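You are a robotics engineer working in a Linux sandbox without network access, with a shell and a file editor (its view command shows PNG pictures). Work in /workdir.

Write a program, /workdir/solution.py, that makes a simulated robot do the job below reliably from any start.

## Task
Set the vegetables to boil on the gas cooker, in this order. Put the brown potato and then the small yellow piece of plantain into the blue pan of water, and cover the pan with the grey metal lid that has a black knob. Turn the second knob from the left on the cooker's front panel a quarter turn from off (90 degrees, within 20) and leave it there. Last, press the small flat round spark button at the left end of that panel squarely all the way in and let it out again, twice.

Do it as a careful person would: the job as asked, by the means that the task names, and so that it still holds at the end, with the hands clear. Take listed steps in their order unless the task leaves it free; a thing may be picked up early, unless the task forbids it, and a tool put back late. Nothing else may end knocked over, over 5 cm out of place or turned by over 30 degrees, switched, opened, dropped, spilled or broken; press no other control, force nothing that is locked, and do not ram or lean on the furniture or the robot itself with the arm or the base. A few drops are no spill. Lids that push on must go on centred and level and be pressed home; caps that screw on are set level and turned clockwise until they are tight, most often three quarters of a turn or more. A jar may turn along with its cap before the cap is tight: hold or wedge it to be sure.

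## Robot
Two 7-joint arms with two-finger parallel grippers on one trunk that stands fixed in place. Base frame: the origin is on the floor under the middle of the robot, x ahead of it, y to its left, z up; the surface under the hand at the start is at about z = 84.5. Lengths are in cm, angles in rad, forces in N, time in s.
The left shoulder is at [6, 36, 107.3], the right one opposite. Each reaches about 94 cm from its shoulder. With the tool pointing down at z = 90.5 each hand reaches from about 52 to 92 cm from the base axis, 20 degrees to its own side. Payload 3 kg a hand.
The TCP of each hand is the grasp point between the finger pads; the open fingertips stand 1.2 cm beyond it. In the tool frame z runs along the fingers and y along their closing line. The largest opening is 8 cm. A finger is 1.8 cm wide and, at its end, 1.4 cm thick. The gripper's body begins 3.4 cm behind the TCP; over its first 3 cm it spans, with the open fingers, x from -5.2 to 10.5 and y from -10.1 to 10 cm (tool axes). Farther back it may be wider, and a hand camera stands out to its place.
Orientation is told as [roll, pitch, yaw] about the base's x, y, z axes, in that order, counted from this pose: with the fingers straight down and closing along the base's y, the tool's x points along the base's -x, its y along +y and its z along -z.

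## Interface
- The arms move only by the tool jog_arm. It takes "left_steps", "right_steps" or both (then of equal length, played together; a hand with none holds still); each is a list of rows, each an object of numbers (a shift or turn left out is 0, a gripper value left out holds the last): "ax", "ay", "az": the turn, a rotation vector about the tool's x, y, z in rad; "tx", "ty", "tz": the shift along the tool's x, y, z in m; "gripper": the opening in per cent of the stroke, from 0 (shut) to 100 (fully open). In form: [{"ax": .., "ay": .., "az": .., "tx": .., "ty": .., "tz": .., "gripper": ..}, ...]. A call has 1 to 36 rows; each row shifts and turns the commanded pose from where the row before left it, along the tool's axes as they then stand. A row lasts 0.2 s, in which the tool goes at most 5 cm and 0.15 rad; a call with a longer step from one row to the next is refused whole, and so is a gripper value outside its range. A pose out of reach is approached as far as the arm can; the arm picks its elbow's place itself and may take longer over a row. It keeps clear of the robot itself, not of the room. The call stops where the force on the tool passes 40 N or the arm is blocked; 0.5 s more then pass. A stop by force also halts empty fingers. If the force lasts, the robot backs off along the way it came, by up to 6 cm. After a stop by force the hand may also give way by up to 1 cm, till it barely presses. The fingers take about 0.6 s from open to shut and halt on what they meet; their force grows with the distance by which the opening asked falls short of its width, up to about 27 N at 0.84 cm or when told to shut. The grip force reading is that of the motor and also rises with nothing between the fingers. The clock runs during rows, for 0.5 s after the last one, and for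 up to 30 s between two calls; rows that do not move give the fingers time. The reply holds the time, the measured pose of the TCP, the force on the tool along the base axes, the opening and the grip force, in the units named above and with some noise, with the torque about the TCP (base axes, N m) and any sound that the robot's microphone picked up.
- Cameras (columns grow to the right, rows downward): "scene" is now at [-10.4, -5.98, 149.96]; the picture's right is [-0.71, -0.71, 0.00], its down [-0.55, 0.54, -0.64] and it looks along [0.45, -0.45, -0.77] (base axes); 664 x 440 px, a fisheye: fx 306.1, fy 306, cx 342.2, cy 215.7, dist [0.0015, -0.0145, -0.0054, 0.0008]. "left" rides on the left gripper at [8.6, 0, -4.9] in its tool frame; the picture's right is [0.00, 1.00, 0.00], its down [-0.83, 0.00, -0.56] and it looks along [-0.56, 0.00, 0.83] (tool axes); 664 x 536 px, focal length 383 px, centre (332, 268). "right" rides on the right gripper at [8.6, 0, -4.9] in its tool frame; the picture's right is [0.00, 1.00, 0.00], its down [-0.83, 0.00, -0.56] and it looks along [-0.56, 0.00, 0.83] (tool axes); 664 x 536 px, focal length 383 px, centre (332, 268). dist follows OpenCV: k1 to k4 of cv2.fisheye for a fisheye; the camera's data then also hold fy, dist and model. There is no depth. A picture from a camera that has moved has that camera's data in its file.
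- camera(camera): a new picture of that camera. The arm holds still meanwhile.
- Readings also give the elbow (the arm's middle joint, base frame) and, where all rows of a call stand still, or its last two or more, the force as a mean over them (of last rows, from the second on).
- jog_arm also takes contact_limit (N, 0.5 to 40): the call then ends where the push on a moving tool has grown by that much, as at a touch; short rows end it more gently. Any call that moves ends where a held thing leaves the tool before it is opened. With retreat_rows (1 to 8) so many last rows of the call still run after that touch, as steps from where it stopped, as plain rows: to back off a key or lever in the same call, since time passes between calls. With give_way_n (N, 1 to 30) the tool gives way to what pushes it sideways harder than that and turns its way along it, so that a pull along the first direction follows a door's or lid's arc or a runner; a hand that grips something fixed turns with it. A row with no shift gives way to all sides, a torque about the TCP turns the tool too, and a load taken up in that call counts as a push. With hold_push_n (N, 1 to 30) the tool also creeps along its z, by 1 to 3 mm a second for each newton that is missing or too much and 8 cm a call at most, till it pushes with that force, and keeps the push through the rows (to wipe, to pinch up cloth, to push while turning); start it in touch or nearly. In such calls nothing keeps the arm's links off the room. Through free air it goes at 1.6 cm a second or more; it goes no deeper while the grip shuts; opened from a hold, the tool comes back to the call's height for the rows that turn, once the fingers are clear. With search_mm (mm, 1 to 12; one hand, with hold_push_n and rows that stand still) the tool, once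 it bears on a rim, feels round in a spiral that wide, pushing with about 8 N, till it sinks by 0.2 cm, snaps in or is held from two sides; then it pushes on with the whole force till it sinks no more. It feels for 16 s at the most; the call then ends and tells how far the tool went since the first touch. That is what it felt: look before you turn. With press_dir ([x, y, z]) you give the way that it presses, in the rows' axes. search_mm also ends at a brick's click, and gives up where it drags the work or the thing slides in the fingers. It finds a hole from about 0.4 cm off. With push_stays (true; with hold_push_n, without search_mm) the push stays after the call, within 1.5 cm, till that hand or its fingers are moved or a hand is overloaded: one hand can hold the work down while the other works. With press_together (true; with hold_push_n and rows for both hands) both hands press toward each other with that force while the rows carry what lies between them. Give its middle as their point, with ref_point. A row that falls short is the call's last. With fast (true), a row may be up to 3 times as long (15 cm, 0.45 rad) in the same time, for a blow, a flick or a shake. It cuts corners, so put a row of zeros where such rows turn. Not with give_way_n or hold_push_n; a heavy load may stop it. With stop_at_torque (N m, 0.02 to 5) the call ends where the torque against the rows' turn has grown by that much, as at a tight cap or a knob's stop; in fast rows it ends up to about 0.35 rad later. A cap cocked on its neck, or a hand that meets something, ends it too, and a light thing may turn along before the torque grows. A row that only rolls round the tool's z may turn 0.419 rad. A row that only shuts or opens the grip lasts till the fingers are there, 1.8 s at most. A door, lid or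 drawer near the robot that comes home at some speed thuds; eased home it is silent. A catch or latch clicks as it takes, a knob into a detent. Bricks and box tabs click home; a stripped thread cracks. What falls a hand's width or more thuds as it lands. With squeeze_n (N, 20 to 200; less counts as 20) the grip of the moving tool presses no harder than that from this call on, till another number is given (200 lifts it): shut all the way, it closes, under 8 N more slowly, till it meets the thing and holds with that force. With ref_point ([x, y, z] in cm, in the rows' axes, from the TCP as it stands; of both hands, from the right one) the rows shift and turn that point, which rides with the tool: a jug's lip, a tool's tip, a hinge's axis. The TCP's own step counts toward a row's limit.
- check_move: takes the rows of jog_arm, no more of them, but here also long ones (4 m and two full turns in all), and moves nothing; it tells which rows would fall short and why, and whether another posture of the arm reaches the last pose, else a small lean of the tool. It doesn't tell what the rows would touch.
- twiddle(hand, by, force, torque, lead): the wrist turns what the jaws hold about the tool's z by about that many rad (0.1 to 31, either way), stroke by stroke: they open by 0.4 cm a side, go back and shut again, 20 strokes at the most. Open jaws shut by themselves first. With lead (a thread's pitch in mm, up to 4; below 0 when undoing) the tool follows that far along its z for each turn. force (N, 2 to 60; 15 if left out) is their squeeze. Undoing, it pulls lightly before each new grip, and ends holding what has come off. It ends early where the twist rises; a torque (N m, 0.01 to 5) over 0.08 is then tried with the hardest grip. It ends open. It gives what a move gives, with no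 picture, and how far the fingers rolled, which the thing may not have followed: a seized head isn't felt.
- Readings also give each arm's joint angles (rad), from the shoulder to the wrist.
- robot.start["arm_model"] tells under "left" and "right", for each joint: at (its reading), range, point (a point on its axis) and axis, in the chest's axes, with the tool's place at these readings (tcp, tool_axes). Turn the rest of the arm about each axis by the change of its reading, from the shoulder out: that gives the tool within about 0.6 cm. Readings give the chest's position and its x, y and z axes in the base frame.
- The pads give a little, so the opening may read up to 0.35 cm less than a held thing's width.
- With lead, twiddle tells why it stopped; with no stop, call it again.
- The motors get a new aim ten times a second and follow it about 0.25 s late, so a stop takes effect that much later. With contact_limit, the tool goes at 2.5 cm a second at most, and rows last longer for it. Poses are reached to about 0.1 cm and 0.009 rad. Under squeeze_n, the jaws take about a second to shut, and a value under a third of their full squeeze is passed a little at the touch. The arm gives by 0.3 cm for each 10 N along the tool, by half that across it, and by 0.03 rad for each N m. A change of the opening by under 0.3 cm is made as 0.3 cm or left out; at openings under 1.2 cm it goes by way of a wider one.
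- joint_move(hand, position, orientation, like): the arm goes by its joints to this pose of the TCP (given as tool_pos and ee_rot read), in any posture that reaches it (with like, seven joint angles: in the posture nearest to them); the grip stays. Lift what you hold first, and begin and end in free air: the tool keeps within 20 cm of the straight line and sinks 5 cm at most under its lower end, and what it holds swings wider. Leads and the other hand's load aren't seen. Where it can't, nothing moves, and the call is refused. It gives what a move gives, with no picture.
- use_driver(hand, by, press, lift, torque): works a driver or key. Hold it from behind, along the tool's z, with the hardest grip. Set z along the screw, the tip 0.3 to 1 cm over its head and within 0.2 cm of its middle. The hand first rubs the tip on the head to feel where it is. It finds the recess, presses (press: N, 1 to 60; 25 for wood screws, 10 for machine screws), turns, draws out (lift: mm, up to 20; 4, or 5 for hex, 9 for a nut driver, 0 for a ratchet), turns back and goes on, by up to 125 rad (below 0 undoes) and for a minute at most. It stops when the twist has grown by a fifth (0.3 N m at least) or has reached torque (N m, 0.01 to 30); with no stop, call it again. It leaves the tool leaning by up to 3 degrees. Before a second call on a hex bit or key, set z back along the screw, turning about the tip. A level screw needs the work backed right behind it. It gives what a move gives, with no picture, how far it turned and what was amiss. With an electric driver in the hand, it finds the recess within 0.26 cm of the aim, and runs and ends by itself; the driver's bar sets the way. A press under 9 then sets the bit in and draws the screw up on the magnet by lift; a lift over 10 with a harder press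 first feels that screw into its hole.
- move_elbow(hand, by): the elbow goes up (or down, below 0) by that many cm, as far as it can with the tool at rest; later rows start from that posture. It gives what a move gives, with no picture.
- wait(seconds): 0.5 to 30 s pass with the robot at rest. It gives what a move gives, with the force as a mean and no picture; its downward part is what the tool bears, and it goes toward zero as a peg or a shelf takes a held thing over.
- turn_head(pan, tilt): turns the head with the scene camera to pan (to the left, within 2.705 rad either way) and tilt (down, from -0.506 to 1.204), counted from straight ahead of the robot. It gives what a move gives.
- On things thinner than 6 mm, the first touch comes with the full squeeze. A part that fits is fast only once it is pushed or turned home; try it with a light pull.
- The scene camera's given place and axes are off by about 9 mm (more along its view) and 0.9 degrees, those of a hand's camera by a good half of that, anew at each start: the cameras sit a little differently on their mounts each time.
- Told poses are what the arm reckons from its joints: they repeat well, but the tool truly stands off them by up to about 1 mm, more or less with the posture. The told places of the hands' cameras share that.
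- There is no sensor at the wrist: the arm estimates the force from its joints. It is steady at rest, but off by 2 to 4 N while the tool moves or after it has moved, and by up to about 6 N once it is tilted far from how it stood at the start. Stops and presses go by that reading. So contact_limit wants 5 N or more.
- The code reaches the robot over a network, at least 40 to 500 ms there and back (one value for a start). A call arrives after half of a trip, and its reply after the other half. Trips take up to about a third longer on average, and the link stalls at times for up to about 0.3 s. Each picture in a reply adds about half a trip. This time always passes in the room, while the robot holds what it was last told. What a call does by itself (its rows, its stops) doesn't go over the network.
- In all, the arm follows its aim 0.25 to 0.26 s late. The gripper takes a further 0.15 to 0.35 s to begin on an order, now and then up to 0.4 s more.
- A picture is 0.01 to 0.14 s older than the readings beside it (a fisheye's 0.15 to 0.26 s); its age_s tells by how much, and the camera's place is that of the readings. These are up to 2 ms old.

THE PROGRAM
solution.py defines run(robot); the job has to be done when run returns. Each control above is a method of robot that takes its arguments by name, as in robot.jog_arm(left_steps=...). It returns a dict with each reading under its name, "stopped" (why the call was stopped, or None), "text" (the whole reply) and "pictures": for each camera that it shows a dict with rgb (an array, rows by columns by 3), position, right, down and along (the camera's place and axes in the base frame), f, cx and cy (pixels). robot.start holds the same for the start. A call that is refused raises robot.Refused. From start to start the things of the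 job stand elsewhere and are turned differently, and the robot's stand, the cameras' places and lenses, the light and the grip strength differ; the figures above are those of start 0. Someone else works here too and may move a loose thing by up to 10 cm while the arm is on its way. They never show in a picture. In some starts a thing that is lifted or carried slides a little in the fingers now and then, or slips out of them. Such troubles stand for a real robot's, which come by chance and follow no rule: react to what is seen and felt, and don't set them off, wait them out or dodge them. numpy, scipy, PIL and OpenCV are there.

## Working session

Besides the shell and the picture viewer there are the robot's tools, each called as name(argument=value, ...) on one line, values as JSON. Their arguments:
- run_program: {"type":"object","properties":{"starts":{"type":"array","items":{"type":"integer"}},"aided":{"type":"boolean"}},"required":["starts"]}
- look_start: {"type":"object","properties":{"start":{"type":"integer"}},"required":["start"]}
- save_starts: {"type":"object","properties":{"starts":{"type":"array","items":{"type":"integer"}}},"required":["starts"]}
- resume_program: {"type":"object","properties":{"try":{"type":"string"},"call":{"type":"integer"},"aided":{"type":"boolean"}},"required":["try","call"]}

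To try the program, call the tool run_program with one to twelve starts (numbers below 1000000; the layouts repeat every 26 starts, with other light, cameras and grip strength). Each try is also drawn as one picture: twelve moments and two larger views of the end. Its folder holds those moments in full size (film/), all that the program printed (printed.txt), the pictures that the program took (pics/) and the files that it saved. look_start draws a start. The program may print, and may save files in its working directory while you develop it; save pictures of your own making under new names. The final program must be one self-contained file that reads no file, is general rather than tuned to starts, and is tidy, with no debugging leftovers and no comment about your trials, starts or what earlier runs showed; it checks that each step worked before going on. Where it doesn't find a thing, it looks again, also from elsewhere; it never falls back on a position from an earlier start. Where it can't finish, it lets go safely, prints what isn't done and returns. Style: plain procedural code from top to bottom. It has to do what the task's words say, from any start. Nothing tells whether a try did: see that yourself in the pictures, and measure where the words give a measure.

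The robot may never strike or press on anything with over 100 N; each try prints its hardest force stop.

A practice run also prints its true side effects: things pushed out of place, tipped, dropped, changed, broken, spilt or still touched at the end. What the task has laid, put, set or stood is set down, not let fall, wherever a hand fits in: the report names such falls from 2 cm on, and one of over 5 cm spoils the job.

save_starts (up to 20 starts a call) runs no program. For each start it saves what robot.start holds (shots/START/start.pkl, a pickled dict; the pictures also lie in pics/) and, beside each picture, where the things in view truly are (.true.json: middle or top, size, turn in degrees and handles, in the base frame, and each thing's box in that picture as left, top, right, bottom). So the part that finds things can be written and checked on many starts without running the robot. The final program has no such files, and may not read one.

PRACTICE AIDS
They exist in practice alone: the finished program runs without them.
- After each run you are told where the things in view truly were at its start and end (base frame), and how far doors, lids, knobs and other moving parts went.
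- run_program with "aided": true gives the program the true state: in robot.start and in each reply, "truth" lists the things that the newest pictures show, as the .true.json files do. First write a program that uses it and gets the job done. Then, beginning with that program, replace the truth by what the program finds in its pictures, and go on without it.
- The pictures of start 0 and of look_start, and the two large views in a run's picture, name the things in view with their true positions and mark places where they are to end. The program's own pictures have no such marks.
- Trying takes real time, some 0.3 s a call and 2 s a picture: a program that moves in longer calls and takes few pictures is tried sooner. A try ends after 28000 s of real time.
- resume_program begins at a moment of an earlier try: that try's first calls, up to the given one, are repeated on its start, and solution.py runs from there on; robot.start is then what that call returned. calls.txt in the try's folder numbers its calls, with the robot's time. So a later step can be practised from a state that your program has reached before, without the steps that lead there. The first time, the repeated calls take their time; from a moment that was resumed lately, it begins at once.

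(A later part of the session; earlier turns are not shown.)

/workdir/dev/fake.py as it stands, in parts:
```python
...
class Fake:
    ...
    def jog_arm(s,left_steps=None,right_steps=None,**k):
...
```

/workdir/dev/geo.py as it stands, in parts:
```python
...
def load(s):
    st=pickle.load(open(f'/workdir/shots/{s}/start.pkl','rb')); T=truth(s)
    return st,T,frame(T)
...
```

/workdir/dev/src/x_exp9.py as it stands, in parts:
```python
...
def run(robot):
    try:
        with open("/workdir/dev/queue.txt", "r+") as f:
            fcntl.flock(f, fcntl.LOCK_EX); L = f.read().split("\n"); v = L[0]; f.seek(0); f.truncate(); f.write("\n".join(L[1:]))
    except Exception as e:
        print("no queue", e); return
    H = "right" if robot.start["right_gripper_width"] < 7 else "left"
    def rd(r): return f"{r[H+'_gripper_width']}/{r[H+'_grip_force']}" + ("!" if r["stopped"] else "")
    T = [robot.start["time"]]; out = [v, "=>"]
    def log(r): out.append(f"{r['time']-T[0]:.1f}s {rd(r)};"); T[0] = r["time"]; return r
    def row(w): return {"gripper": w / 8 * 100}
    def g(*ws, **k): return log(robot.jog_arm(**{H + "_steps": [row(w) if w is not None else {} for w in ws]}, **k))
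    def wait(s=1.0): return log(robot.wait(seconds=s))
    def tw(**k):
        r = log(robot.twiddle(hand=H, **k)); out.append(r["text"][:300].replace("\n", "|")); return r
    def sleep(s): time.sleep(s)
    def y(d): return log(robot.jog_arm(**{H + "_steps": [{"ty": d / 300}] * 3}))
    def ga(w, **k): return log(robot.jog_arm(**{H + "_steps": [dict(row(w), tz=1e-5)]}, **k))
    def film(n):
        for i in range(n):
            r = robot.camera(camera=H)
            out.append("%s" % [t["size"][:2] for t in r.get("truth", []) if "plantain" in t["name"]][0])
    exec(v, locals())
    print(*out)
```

```bash
cd /workdir/dev; sed -i 's/tz=1e-5/tz=-0.001/; s/out.append("%s" % \[t\["size"\].*/pass/' src/x_exp9.py; cp src/x_exp9.py /workdir/solution.py
cat > queue.txt <<'E'
ga(3.08); film(20); wait(0.5); g(6)
E
```

```text
(no output)
```

resume_program(try="076_start3", call=90)

```text
start 3: the program ran to its end; ended at 153 s after 23 calls; force stops 0; side effects: plantain piece broken; picture: runs/082_start3/film.png
truly, at the start (base frame, cm): potato middle [91.8, 27.3, 91.2], turned -35.0 degrees; milk pan middle [72.0, -14.4, 91.9], turned -90.0 degrees; fried plantain piece middle [62.9, 20.9, 89.9], turned -66.0 degrees; pot lid middle [79.5, -31.0, 89.9], turned -90.0 degrees; front left ring knob middle [53.5, -13.7, 79.8], turned to 0.0 degrees (shut 0.0, open 150.0); spark button middle [54.3, 1.6, 79.6], slid to -0.0 (shut 0.0, open 0.3); burner cap middle [72.0, -31.0, 86.3], turned -90.0 degrees; front right ring knob middle [53.5, -21.7, 79.8], turned to 0.0 degrees (shut 0.0, open 150.0); back right ring knob middle [53.5, -29.7, 79.8], turned to 0.0 degrees (shut 0.0, open 150.0); pan support middle [83.5, -31.0, 86.1], turned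 -90.0 degrees; oven knob middle [53.5, -38.2, 79.8], turned to 0.0 degrees (shut 0.0, open 190.0)
truly, at the end (base frame, cm): potato middle [70.4, -4.3, 90.4], turned -115.0 degrees; milk pan middle [72.0, -14.4, 91.9], turned -90.0 degrees; fried plantain piece middle [63.1, 20.8, 89.9], turned -64.0 degrees; pot lid middle [79.5, -31.0, 89.9], turned -90.0 degrees; front left ring knob middle [53.5, -13.7, 79.8], turned to 0.0 degrees (shut 0.0, open 150.0); spark button middle [54.3, 1.6, 79.6], slid to -0.0 (shut 0.0, open 0.3); back left ring knob middle [53.5, -5.7, 79.8], turned to 0.0 degrees (shut 0.0, open 150.0); pan support middle [83.5, -7.4, 86.1], turned -90.0 degrees; burner cap middle [95.0, -7.4, 86.3], turned -90.0 degrees; dish soap tub middle [106.2, 25.5, 91.8], turned -128.0 degrees; dish sponge middle [106.2, 25.5, 93.8]
truly, parts that move: front left ring knob turns from 0 (shut) to 150 (open) degrees: 0 at the start, 0 to 0 on the way, 0 at the end; spark button slides from 0 (shut) to 3 (open) mm: -0 at the start, -0 to -0 on the way, -0 at the end; front right ring knob turns from 0 (shut) to 150 (open) degrees: 0 at the start, 0 to 0 on the way, 0 at the end; back right ring knob turns from 0 (shut) to 150 (open) degrees: 0 at the start, 0 to 0 on the way, 0 at the end; oven knob turns from 0 (shut) to 190 (open) degrees: 0 at the start, 0 to 0 on the way, 0 at the end; back left ring knob turns from 0 (shut) to 150 (open) degrees: 0 at the start, 0 to 0 on the way, 0 at the end
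ga(3.08); film(20); wait(0.5); g(6) => 1.3s 2.59/19.3!; 3.8s 3.1/0.0; 1.2s 6.0/0.0;
```

```bash
cd /workdir/dev; cat > gap.py <<'E'
import sys, glob, cv2, json, numpy as np
d='/workdir/runs/'+sys.argv[1]
T={int(l.split()[0]):l.split()[1] for l in open(d+'/calls.txt')}
fs=sorted(glob.glob(d+'/pics/*.png')); out=[]
for f in fs:
    n=int(f.split('/')[-1][:3])
    if n<int(sys.argv[2]): continue
    im=cv2.imread(f).astype(float)
    if im.shape[0]<500: continue
    yellow=(im[...,2]-im[...,0]>50)&(im[...,1]-im[...,0]>35)
    g=im[515:525].mean((0,2))
    # inner edges of the white finger bodies at the bottom
    c=332; L=c-np.argmax(g[c:0:-1]>130); R=c+np.argmax(g[c:]>130)
    out.append(f"{T.get(n)}:{R-L}/{int(yellow[360:380].sum(1).mean())}")
print(*out)
E
ls ../runs/082_start3/pics | tail -5; tail -25 ../runs/082_start3/calls.txt | tr '\n' ';'; python gap.py 082_start3 89
```

```text
133_left.png
134_left.json
134_left.png
135_left.json
135_left.png
89 142.8 s camera;90 146.2 s jog_arm;91 147.5 s jog_arm;92 147.6 s camera;93 147.7 s camera;94 147.8 s camera;95 148.0 s camera;96 148.1 s camera;97 148.2 s camera;98 148.4 s camera;99 148.5 s camera;100 148.7 s camera;101 148.8 s camera;102 149.0 s camera;103 149.1 s camera;104 149.2 s camera;105 149.4 s camera;106 149.5 s camera;107 149.7 s camera;108 149.8 s camera;109 149.9 s camera;110 150.1 s camera;111 150.2 s camera;112 151.3 s wait;113 152.5 s jog_arm;None:0/68 None:0/65 None:0/75 None:0/74 None:0/74 None:0/78 None:0/73 None:0/76 None:0/73 None:0/76 None:0/75 None:0/82 None:0/78 None:0/75 None:0/74 None:0/75 None:0/74 None:0/72 None:0/78 None:0/76
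```

```bash
cd /workdir/dev; ls ../runs/082_start3/pics | tr '\n' ' '; cat > strip.py <<'E'
import sys, glob, cv2, numpy as np
d='/workdir/runs/'+sys.argv[1]
fs=sorted(glob.glob(d+'/pics/*_left.png')+glob.glob(d+'/pics/*_right.png'))[-int(sys.argv[2]):][:int(sys.argv[3])]
ims=[cv2.putText(cv2.imread(f)[280:500,220:450].copy(),f.split('/')[-1][:3],(2,14),0,.5,(0,255,255)) for f in fs]
while len(ims)%6: ims.append(ims[0]*0)
cv2.imwrite('/workdir/view/a.png',np.vstack([np.hstack(ims[i:i+6]) for i in range(0,len(ims),6)]))
E
python strip.py 082_start3 20 12
```

```text
116_left.json 116_left.png 117_left.json 117_left.png 118_left.json 118_left.png 119_left.json 119_left.png 120_left.json 120_left.png 121_left.json 121_left.png 122_left.json 122_left.png 123_left.json 123_left.png 124_left.json 124_left.png 125_left.json 125_left.png 126_left.json 126_left.png 127_left.json 127_left.png 128_left.json 128_left.png 129_left.json 129_left.png 130_left.json 130_left.png 131_left.json 131_left.png 132_left.json 132_left.png 133_left.json 133_left.png 134_left.json 134_left.png 135_left.json 135_left.png 
```

View /workdir/view/a.png

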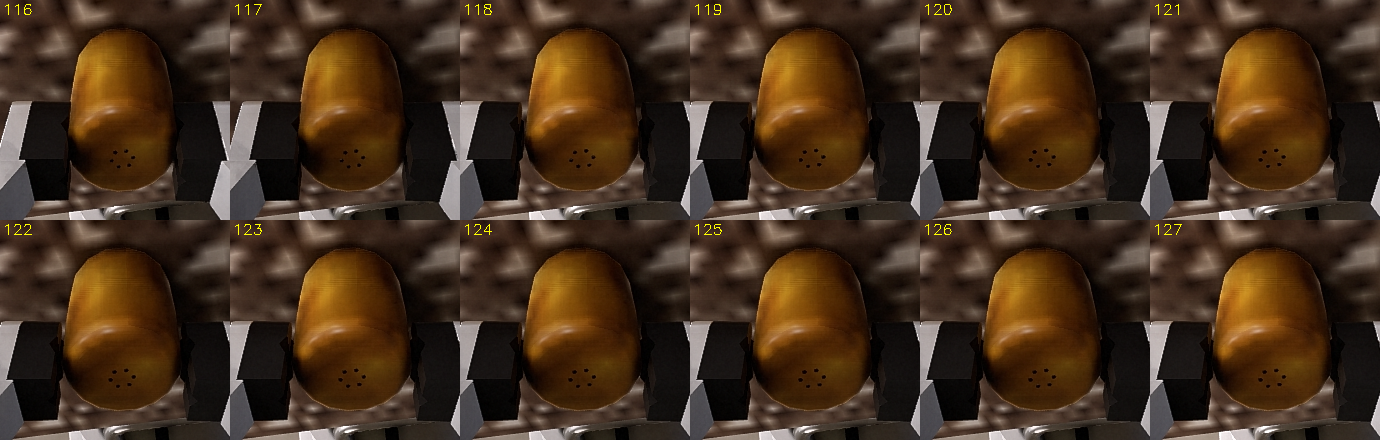

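```bash
cd /workdir/dev; cat > queue.txt <<'E'
g(3.8); g(3.25); wait(0.5); g(6)
g(3.8); g(3.08); wait(0.5); g(6)
g(3.25, squeeze_n=20); wait(0.5); g(6)
g(3.08, squeeze_n=20); wait(0.5); g(6)
g(3.8); g(3.45); wait(0.5); g(3.14); wait(0.5); g(6)
g(3.3); wait(0.5); g(6)
E
```

```text
(no output)
```

resume_program(try="076_start3", call=90)

```text
start 3: the program ran to its end; ended at 151 s after 4 calls; force stops 0; side effects: none; picture: runs/083_start3/film.png
truly, at the start (base frame, cm): potato middle [91.8, 27.3, 91.2], turned -35.0 degrees; milk pan middle [72.0, -14.4, 91.9], turned -90.0 degrees; fried plantain piece middle [62.9, 20.9, 89.9], turned -66.0 degrees; pot lid middle [79.5, -31.0, 89.9], turned -90.0 degrees; front left ring knob middle [53.5, -13.7, 79.8], turned to 0.0 degrees (shut 0.0, open 150.0); spark button middle [54.3, 1.6, 79.6], slid to -0.0 (shut 0.0, open 0.3); burner cap middle [72.0, -31.0, 86.3], turned -90.0 degrees; front right ring knob middle [53.5, -21.7, 79.8], turned to 0.0 degrees (shut 0.0, open 150.0); back right ring knob middle [53.5, -29.7, 79.8], turned to 0.0 degrees (shut 0.0, open 150.0); pan support middle [83.5, -31.0, 86.1], turned -90.0 degrees; oven knob middle [53.5, -38.2, 79.8], turned to 0.0 degrees (shut 0.0, open 190.0)
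truly, at the end (base frame, cm): potato middle [70.4, -4.3, 90.4], turned -115.0 degrees; milk pan middle [72.0, -14.4, 91.9], turned -90.0 degrees; fried plantain piece middle [63.1, 20.8, 89.9], turned -66.0 degrees; pot lid middle [79.5, -31.0, 89.9], turned -90.0 degrees; front left ring knob middle [53.5, -13.7, 79.8], turned to 0.0 degrees (shut 0.0, open 150.0); spark button middle [54.3, 1.6, 79.6], slid to -0.0 (shut 0.0, open 0.3); back left ring knob middle [53.5, -5.7, 79.8], turned to 0.0 degrees (shut 0.0, open 150.0); pan support middle [83.5, -7.4, 86.1], turned -90.0 degrees; burner cap middle [95.0, -7.4, 86.3], turned -90.0 degrees; dish soap tub middle [106.2, 25.5, 91.8], turned -128.0 degrees; dish sponge middle [106.2, 25.5, 93.8]; front right ring knob middle [53.5, -21.7, 79.8], turned to 0.0 degrees (shut 0.0, open 150.0)
truly, parts that move: front left ring knob turns from 0 (shut) to 150 (open) degrees: 0 at the start, 0 to 0 on the way, 0 at the end; spark button slides from 0 (shut) to 3 (open) mm: -0 at the start, -0 to -0 on the way, -0 at the end; front right ring knob turns from 0 (shut) to 150 (open) degrees: 0 at the start, 0 to 0 on the way, 0 at the end; back right ring knob turns from 0 (shut) to 150 (open) degrees: 0 at the start, 0 to 0 on the way, 0 at the end; oven knob turns from 0 (shut) to 190 (open) degrees: 0 at the start, 0 to 0 on the way, 0 at the end; back left ring knob turns from 0 (shut) to 150 (open) degrees: 0 at the start, 0 to 0 on the way, 0 at the end
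g(3.8); g(3.25); wait(0.5); g(6) => 1.1s 3.79/0.0; 1.2s 3.38/7.6; 1.1s 3.38/7.8; 1.0s 5.98/0.1;
```

resume_program(try="076_start3", call=90)

```text
start 3: the program ran to its end; ended at 151 s after 4 calls; force stops 0; side effects: plantain piece broken; picture: runs/084_start3/film.png
truly, at the start (base frame, cm): potato middle [91.8, 27.3, 91.2], turned -35.0 degrees; milk pan middle [72.0, -14.4, 91.9], turned -90.0 degrees; fried plantain piece middle [62.9, 20.9, 89.9], turned -66.0 degrees; pot lid middle [79.5, -31.0, 89.9], turned -90.0 degrees; front left ring knob middle [53.5, -13.7, 79.8], turned to 0.0 degrees (shut 0.0, open 150.0); spark button middle [54.3, 1.6, 79.6], slid to -0.0 (shut 0.0, open 0.3); burner cap middle [72.0, -31.0, 86.3], turned -90.0 degrees; front right ring knob middle [53.5, -21.7, 79.8], turned to 0.0 degrees (shut 0.0, open 150.0); back right ring knob middle [53.5, -29.7, 79.8], turned to 0.0 degrees (shut 0.0, open 150.0); pan support middle [83.5, -31.0, 86.1], turned -90.0 degrees; oven knob middle [53.5, -38.2, 79.8], turned to 0.0 degrees (shut 0.0, open 190.0)
truly, at the end (base frame, cm): potato middle [70.4, -4.3, 90.4], turned -115.0 degrees; milk pan middle [72.0, -14.4, 91.9], turned -90.0 degrees; fried plantain piece middle [63.1, 20.8, 89.9], turned -64.0 degrees; pot lid middle [79.5, -31.0, 89.9], turned -90.0 degrees; front left ring knob middle [53.5, -13.7, 79.8], turned to 0.0 degrees (shut 0.0, open 150.0); spark button middle [54.3, 1.6, 79.6], slid to -0.0 (shut 0.0, open 0.3); back left ring knob middle [53.5, -5.7, 79.8], turned to 0.0 degrees (shut 0.0, open 150.0); pan support middle [83.5, -7.4, 86.1], turned -90.0 degrees; burner cap middle [95.0, -7.4, 86.3], turned -90.0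 degrees; dish soap tub middle [106.2, 25.5, 91.8], turned -128.0 degrees; dish sponge middle [106.2, 25.5, 93.8]
truly, parts that move: front left ring knob turns from 0 (shut) to 150 (open) degrees: 0 at the start, 0 to 0 on the way, 0 at the end; spark button slides from 0 (shut) to 3 (open) mm: -0 at the start, -0 to -0 on the way, -0 at the end; front right ring knob turns from 0 (shut) to 150 (open) degrees: 0 at the start, 0 to 0 on the way, 0 at the end; back right ring knob turns from 0 (shut) to 150 (open) degrees: 0 at the start, 0 to 0 on the way, 0 at the end; oven knob turns from 0 (shut) to 190 (open) degrees: 0 at the start, 0 to 0 on the way, 0 at the end; back left ring knob turns from 0 (shut) to 150 (open) degrees: 0 at the start, 0 to 0 on the way, 0 at the end
g(3.8); g(3.08); wait(0.5); g(6) => 1.1s 3.79/0.0; 1.6s 2.57/20.0!; 1.1s 3.07/0.0; 1.2s 5.98/0.0;
```

resume_program(try="076_start3", call=90)

```text
start 3: the program ran to its end; ended at 152 s after 3 calls; force stops 0; side effects: plantain piece broken; picture: runs/085_start3/film.png
truly, at the start (base frame, cm): potato middle [91.8, 27.3, 91.2], turned -35.0 degrees; milk pan middle [72.0, -14.4, 91.9], turned -90.0 degrees; fried plantain piece middle [62.9, 20.9, 89.9], turned -66.0 degrees; pot lid middle [79.5, -31.0, 89.9], turned -90.0 degrees; front left ring knob middle [53.5, -13.7, 79.8], turned to 0.0 degrees (shut 0.0, open 150.0); spark button middle [54.3, 1.6, 79.6], slid to -0.0 (shut 0.0, open 0.3); burner cap middle [72.0, -31.0, 86.3], turned -90.0 degrees; front right ring knob middle [53.5, -21.7, 79.8], turned to 0.0 degrees (shut 0.0, open 150.0); back right ring knob middle [53.5, -29.7, 79.8], turned to 0.0 degrees (shut 0.0, open 150.0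); pan support middle [83.5, -31.0, 86.1], turned -90.0 degrees; oven knob middle [53.5, -38.2, 79.8], turned to 0.0 degrees (shut 0.0, open 190.0)
truly, at the end (base frame, cm): potato middle [70.4, -4.3, 90.4], turned -115.0 degrees; milk pan middle [72.0, -14.4, 91.9], turned -90.0 degrees; fried plantain piece middle [63.1, 20.8, 89.9], turned -65.0 degrees; pot lid middle [79.5, -31.0, 89.9], turned -90.0 degrees; front left ring knob middle [53.5, -13.7, 79.8], turned to 0.0 degrees (shut 0.0, open 150.0); spark button middle [54.3, 1.6, 79.6], slid to -0.0 (shut 0.0, open 0.3); back left ring knob middle [53.5, -5.7, 79.8], turned to 0.0 degrees (shut 0.0, open 150.0); pan support middle [83.5, -7.4, 86.1], turned -90.0 degrees; burner cap middle [95.0, -7.4, 86.3], turned -90.0 degrees; dish soap tub middle [106.2, 25.5, 91.8], turned -128.0 degrees; dish sponge middle [106.2, 25.5, 93.8]; front right ring knob middle [53.5, -21.7, 79.8], turned to 0.0 degrees (shut 0.0, open 150.0)
truly, parts that move: front left ring knob turns from 0 (shut) to 150 (open) degrees: 0 at the start, 0 to 0 on the way, 0 at the end; spark button slides from 0 (shut) to 3 (open) mm: -0 at the start, -0 to -0 on the way, -0 at the end; front right ring knob turns from 0 (shut) to 150 (open) degrees: 0 at the start, 0 to 0 on the way, 0 at the end; back right ring knob turns from 0 (shut) to 150 (open) degrees: 0 at the start, 0 to 0 on the way, 0 at the end; oven knob turns from 0 (shut) to 190 (open) degrees: 0 at the start, 0 to 0 on the way, 0 at the end; back left ring knob turns from 0 (shut) to 150 (open) degrees: 0 at the start, 0 to 0 on the way, 0 at the end
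g(3.25, squeeze_n=20); wait(0.5); g(6) => 3.2s 3.24/0.0!; 1.1s 3.24/0.0; 1.2s 6.02/0.0;
```

resume_program(try="076_start3", call=90)

```text
start 3: the program ran to its end; ended at 151 s after 3 calls; force stops 0; side effects: none; picture: runs/086_start3/film.png
truly, at the start (base frame, cm): potato middle [91.8, 27.3, 91.2], turned -35.0 degrees; milk pan middle [72.0, -14.4, 91.9], turned -90.0 degrees; fried plantain piece middle [62.9, 20.9, 89.9], turned -66.0 degrees; pot lid middle [79.5, -31.0, 89.9], turned -90.0 degrees; front left ring knob middle [53.5, -13.7, 79.8], turned to 0.0 degrees (shut 0.0, open 150.0); spark button middle [54.3, 1.6, 79.6], slid to -0.0 (shut 0.0, open 0.3); burner cap middle [72.0, -31.0, 86.3], turned -90.0 degrees; front right ring knob middle [53.5, -21.7, 79.8], turned to 0.0 degrees (shut 0.0, open 150.0); back right ring knob middle [53.5, -29.7, 79.8], turned to 0.0 degrees (shut 0.0, open 150.0); pan support middle [83.5, -31.0, 86.1], turned -90.0 degrees; oven knob middle [53.5, -38.2, 79.8], turned to 0.0 degrees (shut 0.0, open 190.0)
truly, at the end (base frame, cm): potato middle [70.4, -4.3, 90.4], turned -115.0 degrees; milk pan middle [72.0, -14.4, 91.9], turned -90.0 degrees; fried plantain piece middle [63.1, 20.8, 89.9], turned -66.0 degrees; pot lid middle [79.5, -31.0, 89.9], turned -90.0 degrees; front left ring knob middle [53.5, -13.7, 79.8], turned to 0.0 degrees (shut 0.0, open 150.0); spark button middle [54.3, 1.6, 79.6], slid to -0.0 (shut 0.0, open 0.3); back left ring knob middle [53.5, -5.7, 79.8], turned to 0.0 degrees (shut 0.0, open 150.0); pan support middle [83.5, -7.4, 86.1], turned -90.0 degrees; burner cap middle [95.0, -7.4, 86.3], turned -90.0 degrees; dish soap tub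 middle [106.2, 25.5, 91.8], turned -128.0 degrees; dish sponge middle [106.2, 25.5, 93.8]; front right ring knob middle [53.5, -21.7, 79.8], turned to 0.0 degrees (shut 0.0, open 150.0)
truly, parts that move: front left ring knob turns from 0 (shut) to 150 (open) degrees: 0 at the start, 0 to 0 on the way, 0 at the end; spark button slides from 0 (shut) to 3 (open) mm: -0 at the start, -0 to -0 on the way, -0 at the end; front right ring knob turns from 0 (shut) to 150 (open) degrees: 0 at the start, 0 to 0 on the way, 0 at the end; back right ring knob turns from 0 (shut) to 150 (open) degrees: 0 at the start, 0 to 0 on the way, 0 at the end; oven knob turns from 0 (shut) to 190 (open) degrees: 0 at the start, 0 to 0 on the way, 0 at the end; back left ring knob turns from 0 (shut) to 150 (open) degrees: 0 at the start, 0 to 0 on the way, 0 at the end
g(3.08, squeeze_n=20); wait(0.5); g(6) => 2.5s 3.22/10.9; 1.1s 3.22/10.9; 1.2s 6.0/0.0;
```

resume_program(try="076_start3", call=90)

```text
start 3: the program ran to its end; ended at 153 s after 6 calls; force stops 0; side effects: plantain piece broken; picture: runs/087_start3/film.png
truly, at the start (base frame, cm): potato middle [91.8, 27.3, 91.2], turned -35.0 degrees; milk pan middle [72.0, -14.4, 91.9], turned -90.0 degrees; fried plantain piece middle [62.9, 20.9, 89.9], turned -66.0 degrees; pot lid middle [79.5, -31.0, 89.9], turned -90.0 degrees; front left ring knob middle [53.5, -13.7, 79.8], turned to 0.0 degrees (shut 0.0, open 150.0); spark button middle [54.3, 1.6, 79.6], slid to -0.0 (shut 0.0, open 0.3); burner cap middle [72.0, -31.0, 86.3], turned -90.0 degrees; front right ring knob middle [53.5, -21.7, 79.8], turned to 0.0 degrees (shut 0.0, open 150.0); back right ring knob middle [53.5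, -29.7, 79.8], turned to 0.0 degrees (shut 0.0, open 150.0); pan support middle [83.5, -31.0, 86.1], turned -90.0 degrees; oven knob middle [53.5, -38.2, 79.8], turned to 0.0 degrees (shut 0.0, open 190.0)
truly, at the end (base frame, cm): potato middle [70.4, -4.3, 90.4], turned -115.0 degrees; milk pan middle [72.0, -14.4, 91.9], turned -90.0 degrees; fried plantain piece middle [63.1, 20.8, 89.9], turned -64.0 degrees; pot lid middle [79.5, -31.0, 89.9], turned -90.0 degrees; front left ring knob middle [53.5, -13.7, 79.8], turned to 0.0 degrees (shut 0.0, open 150.0); spark button middle [54.3, 1.6, 79.6], slid to -0.0 (shut 0.0, open 0.3); back left ring knob middle [53.5, -5.7, 79.8], turned to 0.0 degrees (shut 0.0, open 150.0); pan support middle [83.5, -7.4, 86.1], turned -90.0 degrees; burner cap middle [95.0, -7.4, 86.3], turned -90.0 degrees; dish soap tub middle [106.2, 25.5, 91.8], turned -128.0 degrees; dish sponge middle [106.2, 25.5, 93.8]
truly, parts that move: front left ring knob turns from 0 (shut) to 150 (open) degrees: 0 at the start, 0 to 0 on the way, 0 at the end; spark button slides from 0 (shut) to 3 (open) mm: -0 at the start, -0 to -0 on the way, -0 at the end; front right ring knob turns from 0 (shut) to 150 (open) degrees: 0 at the start, 0 to 0 on the way, 0 at the end; back right ring knob turns from 0 (shut) to 150 (open) degrees: 0 at the start, 0 to 0 on the way, 0 at the end; oven knob turns from 0 (shut) to 190 (open) degrees: 0 at the start, 0 to 0 on the way, 0 at the end; back left ring knob turns from 0 (shut) to 150 (open) degrees: 0 at the start, 0 to 0 on the way, 0 at the end
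g(3.8); g(3.45); wait(0.5); g(3.14); wait(0.5); g(6) => 1.1s 3.79/0.0; 1.3s 3.48/3.7; 1.1s 3.48/3.8; 1.2s 2.59/19.1!; 1.1s 3.17/0.0; 1.2s 5.98/0.0;
```

resume_program(try="076_start3", call=90)

```text
start 3: the program ran to its end; ended at 150 s after 3 calls; force stops 0; side effects: plantain piece broken; picture: runs/088_start3/film.png
truly, at the start (base frame, cm): potato middle [91.8, 27.3, 91.2], turned -35.0 degrees; milk pan middle [72.0, -14.4, 91.9], turned -90.0 degrees; fried plantain piece middle [62.9, 20.9, 89.9], turned -66.0 degrees; pot lid middle [79.5, -31.0, 89.9], turned -90.0 degrees; front left ring knob middle [53.5, -13.7, 79.8], turned to 0.0 degrees (shut 0.0, open 150.0); spark button middle [54.3, 1.6, 79.6], slid to -0.0 (shut 0.0, open 0.3); burner cap middle [72.0, -31.0, 86.3], turned -90.0 degrees; front right ring knob middle [53.5, -21.7, 79.8], turned to 0.0 degrees (shut 0.0, open 150.0); back right ring knob middle [53.5, -29.7, 79.8], turned to 0.0 degrees (shut 0.0, open 150.0); pan support middle [83.5, -31.0, 86.1], turned -90.0 degrees; oven knob middle [53.5, -38.2, 79.8], turned to 0.0 degrees (shut 0.0, open 190.0)
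truly, at the end (base frame, cm): potato middle [70.4, -4.3, 90.4], turned -115.0 degrees; milk pan middle [72.0, -14.4, 91.9], turned -90.0 degrees; fried plantain piece middle [63.1, 20.9, 89.9], turned -64.0 degrees; pot lid middle [79.5, -31.0, 89.9], turned -90.0 degrees; front left ring knob middle [53.5, -13.7, 79.8], turned to 0.0 degrees (shut 0.0, open 150.0); spark button middle [54.3, 1.6, 79.6], slid to -0.0 (shut 0.0, open 0.3); back left ring knob middle [53.5, -5.7, 79.8], turned to 0.0 degrees (shut 0.0, open 150.0); pan support middle [83.5, -7.4, 86.1], turned -90.0 degrees; burner cap middle [95.0, -7.4, 86.3], turned -90.0 degrees; dish soap tub middle [106.2, 25.5, 91.8], turned -128.0 degrees; dish sponge middle [106.2, 25.5, 93.8]
truly, parts that move: front left ring knob turns from 0 (shut) to 150 (open) degrees: 0 at the start, 0 to 0 on the way, 0 at the end; spark button slides from 0 (shut) to 3 (open) mm: -0 at the start, -0 to -0 on the way, -0 at the end; front right ring knob turns from 0 (shut) to 150 (open) degrees: 0 at the start, 0 to 0 on the way, 0 at the end; back right ring knob turns from 0 (shut) to 150 (open) degrees: 0 at the start, 0 to 0 on the way, 0 at the end; oven knob turns from 0 (shut) to 190 (open) degrees: 0 at the start, 0 to 0 on the way, 0 at the end; back left ring knob turns from 0 (shut) to 150 (open) degrees: 0 at the start, 0 to 0 on the way, 0 at the end
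g(3.3); wait(0.5); g(6) => 1.4s 2.71/16.5!; 1.0s 3.31/0.0; 1.2s 6.0/0.0;
```

```bash
cd /workdir/runs; tail -14 030_start16/solution.py; echo ------; tail -14 031_start16/solution.py; echo -----; tail -16 045_start16/solution.py; echo; cat 043_start16/printed.txt | cut -c1-700; grep -h "close_gently\|take>.*w 3\.[0-9]" 02[6-9]*/log.txt 076*/log.txt | grep -v "w 3.2[0-9]* [234][0-9]" | awk '{print $3,$5,$(NF-6),$(NF-5),$(NF-4)}' | head -0; for d in 02[7-9]* 076*; do echo "$d $(grep -A0 'close_gently' $d/log.txt | sed 's/.* w \([0-9.]* [0-9.]*\) F [^S]*\(STOP\)*.*/\1\2/' | tr '\n' '|')"; done
```

```text
def run(robot):
    H = "right"
    def rd(r): return f"{r[H+'_gripper_width']}/{r[H+'_grip_force']}" + ("!" if r["stopped"] else "")
    def jog(rows, **k): return robot.jog_arm(**{H + "_steps": rows}, **k)
    def g(w): return {"gripper": w / 8 * 100}
    t = robot.start["time"]
    line = []
    for i in range(12):
        r = jog([g(3.2)]); a = rd(r); dt = r["time"] - t
        r = robot.wait(seconds=0.8)
        line.append(f"{dt:.1f}s {a} ({rd(r)})")
        if r[H + "_gripper_width"] < 3.25: break
        t = jog([g(6.0)])["time"]
    print("; ".join(line))
------
def run(robot):
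    H = "right"
    def rd(r): return f"{r[H+'_gripper_width']}/{r[H+'_grip_force']}" + ("!" if r["stopped"] else "")
    def jog(rows, **k): return robot.jog_arm(**{H + "_steps": rows}, **k)
    def g(w): return {"gripper": w / 8 * 100}
    jog([g(6.5)]); t = jog([g(6.0)])["time"]
    line = []
    for i in range(30):
        r = jog([g(3.2)]); a = rd(r); dt = r["time"] - t
        r = robot.wait(seconds=0.8)
        line.append(f"{dt:.1f}s {a} ({rd(r)})")
        if r[H + "_gripper_width"] < 3.25: break
        t = jog([g(6.0)])["time"]
    print("; ".join(line))
-----
def run(robot):
    H = "right"
    def rd(r): return f"{r[H+'_gripper_width']}/{r[H+'_grip_force']}" + ("!" if r["stopped"] else "")
    def jog(rows, **k): return robot.jog_arm(**{H + "_steps": rows}, **k)
    def g(w): return {"gripper": w / 8 * 100}
    jog([{"tx": -0.0045, "tz": -0.003, "ty": 0.0006}] * 2)
    for back in (4.0, 6.0):
        line = []
        for k, dy in enumerate([0, 0.1, -0.1, 0.2, -0.2, 0.3, -0.3, 0.5, -0.5, 0.15, -0.15, 0.8, -0.8]):
            jog([g(6.0)]); t = jog([{"ty": dy / 100}])["time"]
            if back < 6: t = jog([g(back)])["time"]
            r = jog([g(3.25)]); line.append(f"{dy}: {r['time']-t:.1f}s {rd(r)};")
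            if r["stopped"]: print(back, *line); return
        print(back, *line)

3.9 3.3 1.0s 3.37/7.9 1.8s 3.43/5.7 1.9s 3.4/6.7 1.9s 3.44/4.8
4.2 3.3 0.9s 3.44/5.2 1.7s 3.43/5.7 1.7s 3.42/6.0 1.9s 3.44/5.0
5.0 3.3 2.0s 3.44/4.4 1.1s 3.44/5.2 1.8s 3.44/8.2 2.1s 3.44/4.9
6.0 3.3 1.7s 3.43/5.3 1.9s 3.42/5.7 1.8s 3.42/5.6 1.9s 3.43/5.0
3.9 3.25 1.8s 3.39/6.7 1.0s 3.35/8.0 1.9s 3.39/5.5 1.8s 3.39/5.9
4.2 3.25 1.7s 3.39/5.9 2.1s 3.37/6.3 1.9s 3.37/6.4 1.9s 3.36/6.8
5.0 3.25 2.0s 3.37/6.5 1.7s 3.39/6.0 1.7s 3.36/7.0 1.8s 3.37/5.9
6.0 3.25 1.8s 3.39/6.1 2.0s 3.4/7.7 2.0s 3.42/4.7 2.0s 3.37/6.5
3.9 3.2 1.1s 3.35/8.2 1.3s 3.35/8.8 1.9s 3.36/6.0 0.9s 3.36/7.1
4.2 3.2 1.2s 3.35/7.0 1.8s 3.35/6.1 1.1s 3.35/6.8 2.0s 3.35/6.5
5.0 3.2 1.0s 3.3/9.1 1.9s 3.35/6.8 1.1s 3.35/6.3 2.0s 3.35/6.9
6.0 3.2 2.0s 3.35/6.3 1.8s 3.35/6.4 1.3s 3.35/6.7 2.0s 3.35/6.5
027_start0 3.43 6.1|3.43 7.1|
027_start2 3.4 7.8|3.4 8.1|
028_start0 3.43 6.6|3.43 6.6|
028_start19 3.42 8.0|3.42 7.7|
028_start2 3.4 6.1|3.4 6.4|
028_start27 3.41 7.4|3.41 7.2|
029_start11 3.38 7.8|3.38 8.2|
029_start12 3.39 6.7|3.39 6.5|
029_start13 3.42 7.2|3.42 7.6|
029_start16 3.14 0.6STOP|3.18 2.3|
029_start26 3.42 6.4|3.42 6.1|
029_start36 3.37 9.1|3.37 9.5|
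029_start4 3.39 7.0|3.39 7.3|
029_start9 3.39 7.9|3.39 7.2|
076_start13 3.38 10.3|3.38 10.1|
076_start3 3.1 0.1STOP|3.1 0.1|2.38 16.4|2.38 16.7|
076_start5 3.39 9.9|3.39 9.3|
076_start6 3.34 9.2|3.34 9.1|
076_start7 3.32 8.9|3.32 9.4|
076_start8 3.32 13.0|3.32 13.1|
```

```bash
cd /workdir/dev; python - <<'E'
s=open('src/x_exp9.py').read()
s=s.replace("    exec(v, locals())","""    def jog(rows, **k): return robot.jog_arm(**{H + "_steps": rows}, **k)
    def cycles(n, pre, ask, lift=True, seed=0, **k):
        rng = np.random.default_rng(seed); roll = 0; side = 0
        for i in range(n):
            if pre: jog([row(pre)], **k)
            time.sleep(rng.uniform(0, 0.1))
            r = jog([row(ask)], **k); a = f"{r[H+'_gripper_width']:.2f}/{r[H+'_grip_force']:.0f}"
            if not r["stopped"] and lift:
                r2 = jog([{"tz": -0.01}] * 3 + [{"tx": 0.015}] * 2 + [{"tx": -0.015}] * 2 + [{"tz": 0.01}] * 3)
            else: r2 = robot.wait(seconds=0.8)
            bad = r["stopped"] or r2["stopped"] or r[H+'_grip_force'] > 15 or r2[H+'_grip_force'] < 0.8
            out.append(a + (f"({rd(r)} {rd(r2)})" if bad else ""))
            if r["stopped"] or r2["stopped"] or r[H+'_grip_force'] > 15: out.append(f"KICK at {i}"); return
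            jog([row(5.0)])
            new = rng.uniform(-0.5, 0.5); d = rng.uniform(0, 0.3) * (-1 if side > 0 else 1); side += d
            jog([{"az": (new - roll) / 4}] * 4 + [{"ty": d / 100}]); roll = new
    exec(v, locals())""")
open('src/x_exp9.py','w').write(s)
E
cp src/x_exp9.py /workdir/solution.py
cat > queue.txt <<'E'
cycles(40, 3.85, 3.45)
cycles(40, 3.8, 3.35, seed=1)
E
```

```text
(no output)
```

resume_program(try="076_start3", call=90)

```text
start 3: the program ran to its end; ended at 158 s after 8 calls; force stops 0; side effects: plantain piece is still touched; picture: runs/089_start3/film.png
truly, at the start (base frame, cm): potato middle [91.8, 27.3, 91.2], turned -35.0 degrees; milk pan middle [72.0, -14.4, 91.9], turned -90.0 degrees; fried plantain piece middle [62.9, 20.9, 89.9], turned -66.0 degrees; pot lid middle [79.5, -31.0, 89.9], turned -90.0 degrees; front left ring knob middle [53.5, -13.7, 79.8], turned to 0.0 degrees (shut 0.0, open 150.0); spark button middle [54.3, 1.6, 79.6], slid to -0.0 (shut 0.0, open 0.3); burner cap middle [72.0, -31.0, 86.3], turned -90.0 degrees; front right ring knob middle [53.5, -21.7, 79.8], turned to 0.0 degrees (shut 0.0, open 150.0); back right ring knob middle [53.5, -29.7, 79.8], turned to 0.0 degrees (shut 0.0, open 150.0); pan support middle [83.5, -31.0, 86.1], turned -90.0 degrees; oven knob middle [53.5, -38.2, 79.8], turned to 0.0 degrees (shut 0.0, open 190.0)
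truly, at the end (base frame, cm): potato middle [70.4, -4.3, 90.4], turned -115.0 degrees; milk pan middle [72.0, -14.4, 91.9], turned -90.0 degrees; fried plantain piece middle [63.0, 20.8, 89.9], turned -66.0 degrees; pot lid middle [79.5, -31.0, 89.9], turned -90.0 degrees; front left ring knob middle [53.5, -13.7, 79.8], turned to 0.0 degrees (shut 0.0, open 150.0); spark button middle [54.3, 1.6, 79.6], slid to -0.0 (shut 0.0, open 0.3); back left ring knob middle [53.5, -5.7, 79.8], turned to 0.0 degrees (shut 0.0, open 150.0); pan support middle [83.5, -7.4, 86.1], turned -90.0 degrees; burner cap middle [95.0, -7.4, 86.3], turned -90.0 degrees; dish soap tub middle [106.2, 25.5, 91.8], turned -128.0 degrees; dish sponge middle [106.2, 25.5, 93.8]; front right ring knob middle [53.5, -21.7, 79.8], turned to 0.0 degrees (shut 0.0, open 150.0)
truly, parts that move: front left ring knob turns from 0 (shut) to 150 (open) degrees: 0 at the start, 0 to 0 on the way, 0 at the end; spark button slides from 0 (shut) to 3 (open) mm: -0 at the start, -0 to -0 on the way, -0 at the end; front right ring knob turns from 0 (shut) to 150 (open) degrees: 0 at the start, 0 to 0 on the way, 0 at the end; back right ring knob turns from 0 (shut) to 150 (open) degrees: 0 at the start, 0 to 0 on the way, 0 at the end; oven knob turns from 0 (shut) to 190 (open) degrees: 0 at the start, 0 to 0 on the way, 0 at the end; back left ring knob turns from 0 (shut) to 150 (open) degrees: 0 at the start, 0 to 0 on the way, 0 at the end
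cycles(40, 3.85, 3.45) => 3.48/4 3.43/5(3.43/4.9! 3.43/5.1) KICK at 1
```

resume_program(try="076_start3", call=90)

```text
start 3: the program ran to its end; ended at 151 s after 3 calls; force stops 0; side effects: plantain piece broken; picture: runs/090_start3/film.png
truly, at the start (base frame, cm): potato middle [91.8, 27.3, 91.2], turned -35.0 degrees; milk pan middle [72.0, -14.4, 91.9], turned -90.0 degrees; fried plantain piece middle [62.9, 20.9, 89.9], turned -66.0 degrees; pot lid middle [79.5, -31.0, 89.9], turned -90.0 degrees; front left ring knob middle [53.5, -13.7, 79.8], turned to 0.0 degrees (shut 0.0, open 150.0); spark button middle [54.3, 1.6, 79.6], slid to -0.0 (shut 0.0, open 0.3); burner cap middle [72.0, -31.0, 86.3], turned -90.0 degrees; front right ring knob middle [53.5, -21.7, 79.8], turned to 0.0 degrees (shut 0.0, open 150.0); back right ring knob middle [53.5, -29.7, 79.8], turned to 0.0 degrees (shut 0.0, open 150.0); pan support middle [83.5, -31.0, 86.1], turned -90.0 degrees; oven knob middle [53.5, -38.2, 79.8], turned to 0.0 degrees (shut 0.0, open 190.0)
truly, at the end (base frame, cm): potato middle [70.4, -4.3, 90.4], turned -115.0 degrees; milk pan middle [72.0, -14.4, 91.9], turned -90.0 degrees; fried plantain piece middle [63.1, 20.8, 89.9], turned -65.0 degrees; pot lid middle [79.5, -31.0, 89.9], turned -90.0 degrees; front left ring knob middle [53.5, -13.7, 79.8], turned to 0.0 degrees (shut 0.0, open 150.0); spark button middle [54.3, 1.6, 79.6], slid to -0.0 (shut 0.0, open 0.3); back left ring knob middle [53.5, -5.7, 79.8], turned to 0.0 degrees (shut 0.0, open 150.0); pan support middle [83.5, -7.4, 86.1], turned -90.0 degrees; burner cap middle [95.0, -7.4, 86.3], turned -90.0 degrees; dish soap tub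 middle [106.2, 25.5, 91.8], turned -128.0 degrees; dish sponge middle [106.2, 25.5, 93.8]; front right ring knob middle [53.5, -21.7, 79.8], turned to 0.0 degrees (shut 0.0, open 150.0)
truly, parts that move: front left ring knob turns from 0 (shut) to 150 (open) degrees: 0 at the start, 0 to 0 on the way, 0 at the end; spark button slides from 0 (shut) to 3 (open) mm: -0 at the start, -0 to -0 on the way, -0 at the end; front right ring knob turns from 0 (shut) to 150 (open) degrees: 0 at the start, 0 to 0 on the way, 0 at the end; back right ring knob turns from 0 (shut) to 150 (open) degrees: 0 at the start, 0 to 0 on the way, 0 at the end; oven knob turns from 0 (shut) to 190 (open) degrees: 0 at the start, 0 to 0 on the way, 0 at the end; back left ring knob turns from 0 (shut) to 150 (open) degrees: 0 at the start, 0 to 0 on the way, 0 at the end
cycles(40, 3.8, 3.35, seed=1) => 3.34/0(3.34/0.1! 3.34/0.0) KICK at 0
```

```bash
cd /workdir/dev; python - <<'E'
s=open('src/x_exp9.py').read()
s=s.replace("    exec(v, locals())","""    def flick(n, ask, pre=3.85, seed=0):
        rng = np.random.default_rng(seed); res = []
        for i in range(n):
            jog([row(pre)]); time.sleep(rng.uniform(0, 0.1))
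            r = jog([row(ask)])
            r2 = jog([{"tz": -0.002}] * 5 + [{"tz": 0.002}] * 5)
            if r2["stopped"]:
                jog([{"tz": (r2[H + "_tool_pos"][2] - r[H + "_tool_pos"][2]) / 100}])
            res.append(f"{r[H+'_gripper_width']:.2f}/{r[H+'_grip_force']:.0f}" + "!" * bool(r["stopped"]) + "?" * bool(r2["stopped"]))
            if max(r[H+'_grip_force'], r2[H+'_grip_force']) > 14 or r2[H+'_grip_force'] < 0.6 and i > 0 and (r["stopped"] or r2["stopped"]): out.append(" ".join(res) + " KICK"); return False
        out.append(f"\\n z{r[H + '_tool_pos'][2]}: " + " ".join(res)); jog([row(5.0)]); return True
    def dz(d): jog([{"tz": d / 200}] * 2)
    def dx(d): jog([{"tx": d / 200}] * 2)
    exec(v, locals())""")
open('src/x_exp9.py','w').write(s)
E
cp src/x_exp9.py /workdir/solution.py
cat > queue.txt <<'E'
dz(1.2); flick(10, 3.47) and (dz(-0.4) or flick(10, 3.47)) and (dz(-0.4) or flick(10, 3.47)) and (dz(-0.4) or flick(10, 3.47))
dz(0.9); g(3.08); wait(0.5); g(6)
E
```

```text
(no output)
```

resume_program(try="076_start3", call=90)

```text
start 3: the program ran to its end; ended at 163 s after 10 calls; force stops 0; side effects: plantain piece broken; picture: runs/091_start3/film.png
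truly, at the start (base frame, cm): potato middle [91.8, 27.3, 91.2], turned -35.0 degrees; milk pan middle [72.0, -14.4, 91.9], turned -90.0 degrees; fried plantain piece middle [62.9, 20.9, 89.9], turned -66.0 degrees; pot lid middle [79.5, -31.0, 89.9], turned -90.0 degrees; front left ring knob middle [53.5, -13.7, 79.8], turned to 0.0 degrees (shut 0.0, open 150.0); spark button middle [54.3, 1.6, 79.6], slid to -0.0 (shut 0.0, open 0.3); burner cap middle [72.0, -31.0, 86.3], turned -90.0 degrees; front right ring knob middle [53.5, -21.7, 79.8], turned to 0.0 degrees (shut 0.0, open 150.0); back right ring knob middle [53.5, -29.7, 79.8], turned to 0.0 degrees (shut 0.0, open 150.0); pan support middle [83.5, -31.0, 86.1], turned -90.0 degrees; oven knob middle [53.5, -38.2, 79.8], turned to 0.0 degrees (shut 0.0, open 190.0)
truly, at the end (base frame, cm): potato middle [70.4, -4.3, 90.4], turned -115.0 degrees; milk pan middle [72.0, -14.4, 91.9], turned -90.0 degrees; fried plantain piece middle [63.1, 20.9, 89.9], turned -66.0 degrees; pot lid middle [79.5, -31.0, 89.9], turned -90.0 degrees; front left ring knob middle [53.5, -13.7, 79.8], turned to 0.0 degrees (shut 0.0, open 150.0); spark button middle [54.3, 1.6, 79.6], slid to -0.0 (shut 0.0, open 0.3); back left ring knob middle [53.5, -5.7, 79.8], turned to 0.0 degrees (shut 0.0, open 150.0); pan support middle [83.5, -7.4, 86.1], turned -90.0 degrees; burner cap middle [95.0, -7.4, 86.3], turned -90.0 degrees; dish soap tub middle [106.2, 25.5, 91.8], turned -128.0 degrees; dish sponge middle [106.2, 25.5, 93.8]; front right ring knob middle [53.5, -21.7, 79.8], turned to 0.0 degrees (shut 0.0, open 150.0)
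truly, parts that move: front left ring knob turns from 0 (shut) to 150 (open) degrees: 0 at the start, 0 to 0 on the way, 0 at the end; spark button slides from 0 (shut) to 3 (open) mm: -0 at the start, -0 to -0 on the way, -0 at the end; front right ring knob turns from 0 (shut) to 150 (open) degrees: 0 at the start, 0 to 0 on the way, 0 at the end; back right ring knob turns from 0 (shut) to 150 (open) degrees: 0 at the start, 0 to 0 on the way, 0 at the end; oven knob turns from 0 (shut) to 190 (open) degrees: 0 at the start, 0 to 0 on the way, 0 at the end; back left ring knob turns from 0 (shut) to 150 (open) degrees: 0 at the start, 0 to 0 on the way, 0 at the end
dz(1.2); flick(10, 3.47) and (dz(-0.4) or flick(10, 3.47)) and (dz(-0.4) or flick(10, 3.47)) and (dz(-0.4) or flick(10, 3.47)) => 3.46/5! 3.48/4! 2.90/17! KICK
```

resume_program(try="076_start3", call=90)

```text
start 3: the program ran to its end; ended at 151 s after 4 calls; force stops 0; side effects: plantain piece broken; picture: runs/092_start3/film.png
truly, at the start (base frame, cm): potato middle [91.8, 27.3, 91.2], turned -35.0 degrees; milk pan middle [72.0, -14.4, 91.9], turned -90.0 degrees; fried plantain piece middle [62.9, 20.9, 89.9], turned -66.0 degrees; pot lid middle [79.5, -31.0, 89.9], turned -90.0 degrees; front left ring knob middle [53.5, -13.7, 79.8], turned to 0.0 degrees (shut 0.0, open 150.0); spark button middle [54.3, 1.6, 79.6], slid to -0.0 (shut 0.0, open 0.3); burner cap middle [72.0, -31.0, 86.3], turned -90.0 degrees; front right ring knob middle [53.5, -21.7, 79.8], turned to 0.0 degrees (shut 0.0, open 150.0); back right ring knob middle [53.5, -29.7, 79.8], turned to 0.0 degrees (shut 0.0, open 150.0); pan support middle [83.5, -31.0, 86.1], turned -90.0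 degrees; oven knob middle [53.5, -38.2, 79.8], turned to 0.0 degrees (shut 0.0, open 190.0)
truly, at the end (base frame, cm): potato middle [70.4, -4.3, 90.4], turned -115.0 degrees; milk pan middle [72.0, -14.4, 91.9], turned -90.0 degrees; fried plantain piece middle [63.1, 20.8, 89.9], turned -66.0 degrees; pot lid middle [79.5, -31.0, 89.9], turned -90.0 degrees; front left ring knob middle [53.5, -13.7, 79.8], turned to 0.0 degrees (shut 0.0, open 150.0); spark button middle [54.3, 1.6, 79.6], slid to -0.0 (shut 0.0, open 0.3); back left ring knob middle [53.5, -5.7, 79.8], turned to 0.0 degrees (shut 0.0, open 150.0); pan support middle [83.5, -7.4, 86.1], turned -90.0 degrees; burner cap middle [95.0, -7.4, 86.3], turned -90.0 degrees; dish soap tub middle [106.2, 25.5, 91.8], turned -128.0 degrees; dish sponge middle [106.2, 25.5, 93.8]; front right ring knob middle [53.5, -21.7, 79.8], turned to 0.0 degrees (shut 0.0, open 150.0)
truly, parts that move: front left ring knob turns from 0 (shut) to 150 (open) degrees: 0 at the start, 0 to 0 on the way, 0 at the end; spark button slides from 0 (shut) to 3 (open) mm: -0 at the start, -0 to -0 on the way, -0 at the end; front right ring knob turns from 0 (shut) to 150 (open) degrees: 0 at the start, 0 to 0 on the way, 0 at the end; back right ring knob turns from 0 (shut) to 150 (open) degrees: 0 at the start, 0 to 0 on the way, 0 at the end; oven knob turns from 0 (shut) to 190 (open) degrees: 0 at the start, 0 to 0 on the way, 0 at the end; back left ring knob turns from 0 (shut) to 150 (open) degrees: 0 at the start, 0 to 0 on the way, 0 at the end
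dz(0.9); g(3.08); wait(0.5); g(6) => 2.7s 2.81/29.3!; 1.1s 3.1/0.0; 1.2s 6.0/0.0;
```

```bash
cd /workdir/dev; cat > queue.txt <<'E'
g(8); ga(3.3); film(16); wait(0.5); g(6)
g(8); ga(3.3, squeeze_n=20); film(20); wait(0.5); g(6)
E
cat > gap.py <<'E'
import sys, glob, cv2, json, numpy as np
d='/workdir/runs/'+sys.argv[1]
T=[float(l.split()[1]) for l in open(d+'/calls.txt') if 'camera' in l]
fs=sorted(glob.glob(d+'/pics/*.png')); T=T[-len(fs):]; out=[]
for f,t in zip(fs,T):
    im=cv2.GaussianBlur(cv2.imread(f).astype(np.float32),(0,0),1)
    g=im[392:402].mean(0); white=(g.min(1)>110)&(np.ptp(g,axis=1)<25)
    white=np.convolve(white,np.ones(5),'same')>4.5
    c=340; L=c-np.argmax(white[c:0:-1]); R=c+np.argmax(white[c:])
    age=json.load(open(f[:-3]+'json')).get('age_s',0)
    out.append(f"{t-T[0]-age:.2f}:{R-L}")
print(*out)
E
python gap.py 082_start3
```

```text
-0.04:194 0.06:194 0.17:216 0.37:215 0.48:216 0.56:216 0.78:216 0.86:216 1.07:216 1.17:216 1.37:216 1.46:215 1.56:216 1.78:216 1.88:216 2.05:216 2.17:216 2.27:217 2.46:216 2.55:216
```

resume_program(try="076_start3", call=90)

```text
start 3: the program ran to its end; ended at 153 s after 20 calls; force stops 0; side effects: none; picture: runs/093_start3/film.png
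truly, at the start (base frame, cm): potato middle [91.8, 27.3, 91.2], turned -35.0 degrees; milk pan middle [72.0, -14.4, 91.9], turned -90.0 degrees; fried plantain piece middle [62.9, 20.9, 89.9], turned -66.0 degrees; pot lid middle [79.5, -31.0, 89.9], turned -90.0 degrees; front left ring knob middle [53.5, -13.7, 79.8], turned to 0.0 degrees (shut 0.0, open 150.0); spark button middle [54.3, 1.6, 79.6], slid to -0.0 (shut 0.0, open 0.3); burner cap middle [72.0, -31.0, 86.3], turned -90.0 degrees; front right ring knob middle [53.5, -21.7, 79.8], turned to 0.0 degrees (shut 0.0, open 150.0); back right ring knob middle [53.5, -29.7, 79.8], turned to 0.0 degrees (shut 0.0, open 150.0); pan support middle [83.5, -31.0, 86.1], turned -90.0 degrees; oven knob middle [53.5, -38.2, 79.8], turned to 0.0 degrees (shut 0.0, open 190.0)
truly, at the end (base frame, cm): potato middle [70.4, -4.3, 90.4], turned -115.0 degrees; milk pan middle [72.0, -14.4, 91.9], turned -90.0 degrees; fried plantain piece middle [63.1, 20.8, 89.9], turned -66.0 degrees; pot lid middle [79.5, -31.0, 89.9], turned -90.0 degrees; front left ring knob middle [53.5, -13.7, 79.8], turned to 0.0 degrees (shut 0.0, open 150.0); spark button middle [54.3, 1.6, 79.6], slid to -0.0 (shut 0.0, open 0.3); back left ring knob middle [53.5, -5.7, 79.8], turned to 0.0 degrees (shut 0.0, open 150.0); pan support middle [83.5, -7.4, 86.1], turned -90.0 degrees; burner cap middle [95.0, -7.4, 86.3], turned -90.0 degrees; dish soap tub middle [106.2, 25.5, 91.8], turned -128.0 degrees; dish sponge middle [106.2, 25.5, 93.8]
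truly, parts that move: front left ring knob turns from 0 (shut) to 150 (open) degrees: 0 at the start, 0 to 0 on the way, 0 at the end; spark button slides from 0 (shut) to 3 (open) mm: -0 at the start, -0 to -0 on the way, -0 at the end; front right ring knob turns from 0 (shut) to 150 (open) degrees: 0 at the start, 0 to 0 on the way, 0 at the end; back right ring knob turns from 0 (shut) to 150 (open) degrees: 0 at the start, 0 to 0 on the way, 0 at the end; oven knob turns from 0 (shut) to 190 (open) degrees: 0 at the start, 0 to 0 on the way, 0 at the end; back left ring knob turns from 0 (shut) to 150 (open) degrees: 0 at the start, 0 to 0 on the way, 0 at the end
g(8); ga(3.3); film(16); wait(0.5); g(6) => 1.1s 7.99/0.0; 1.3s 3.38/5.2; 3.2s 3.38/5.0; 1.2s 6.0/0.0;
```

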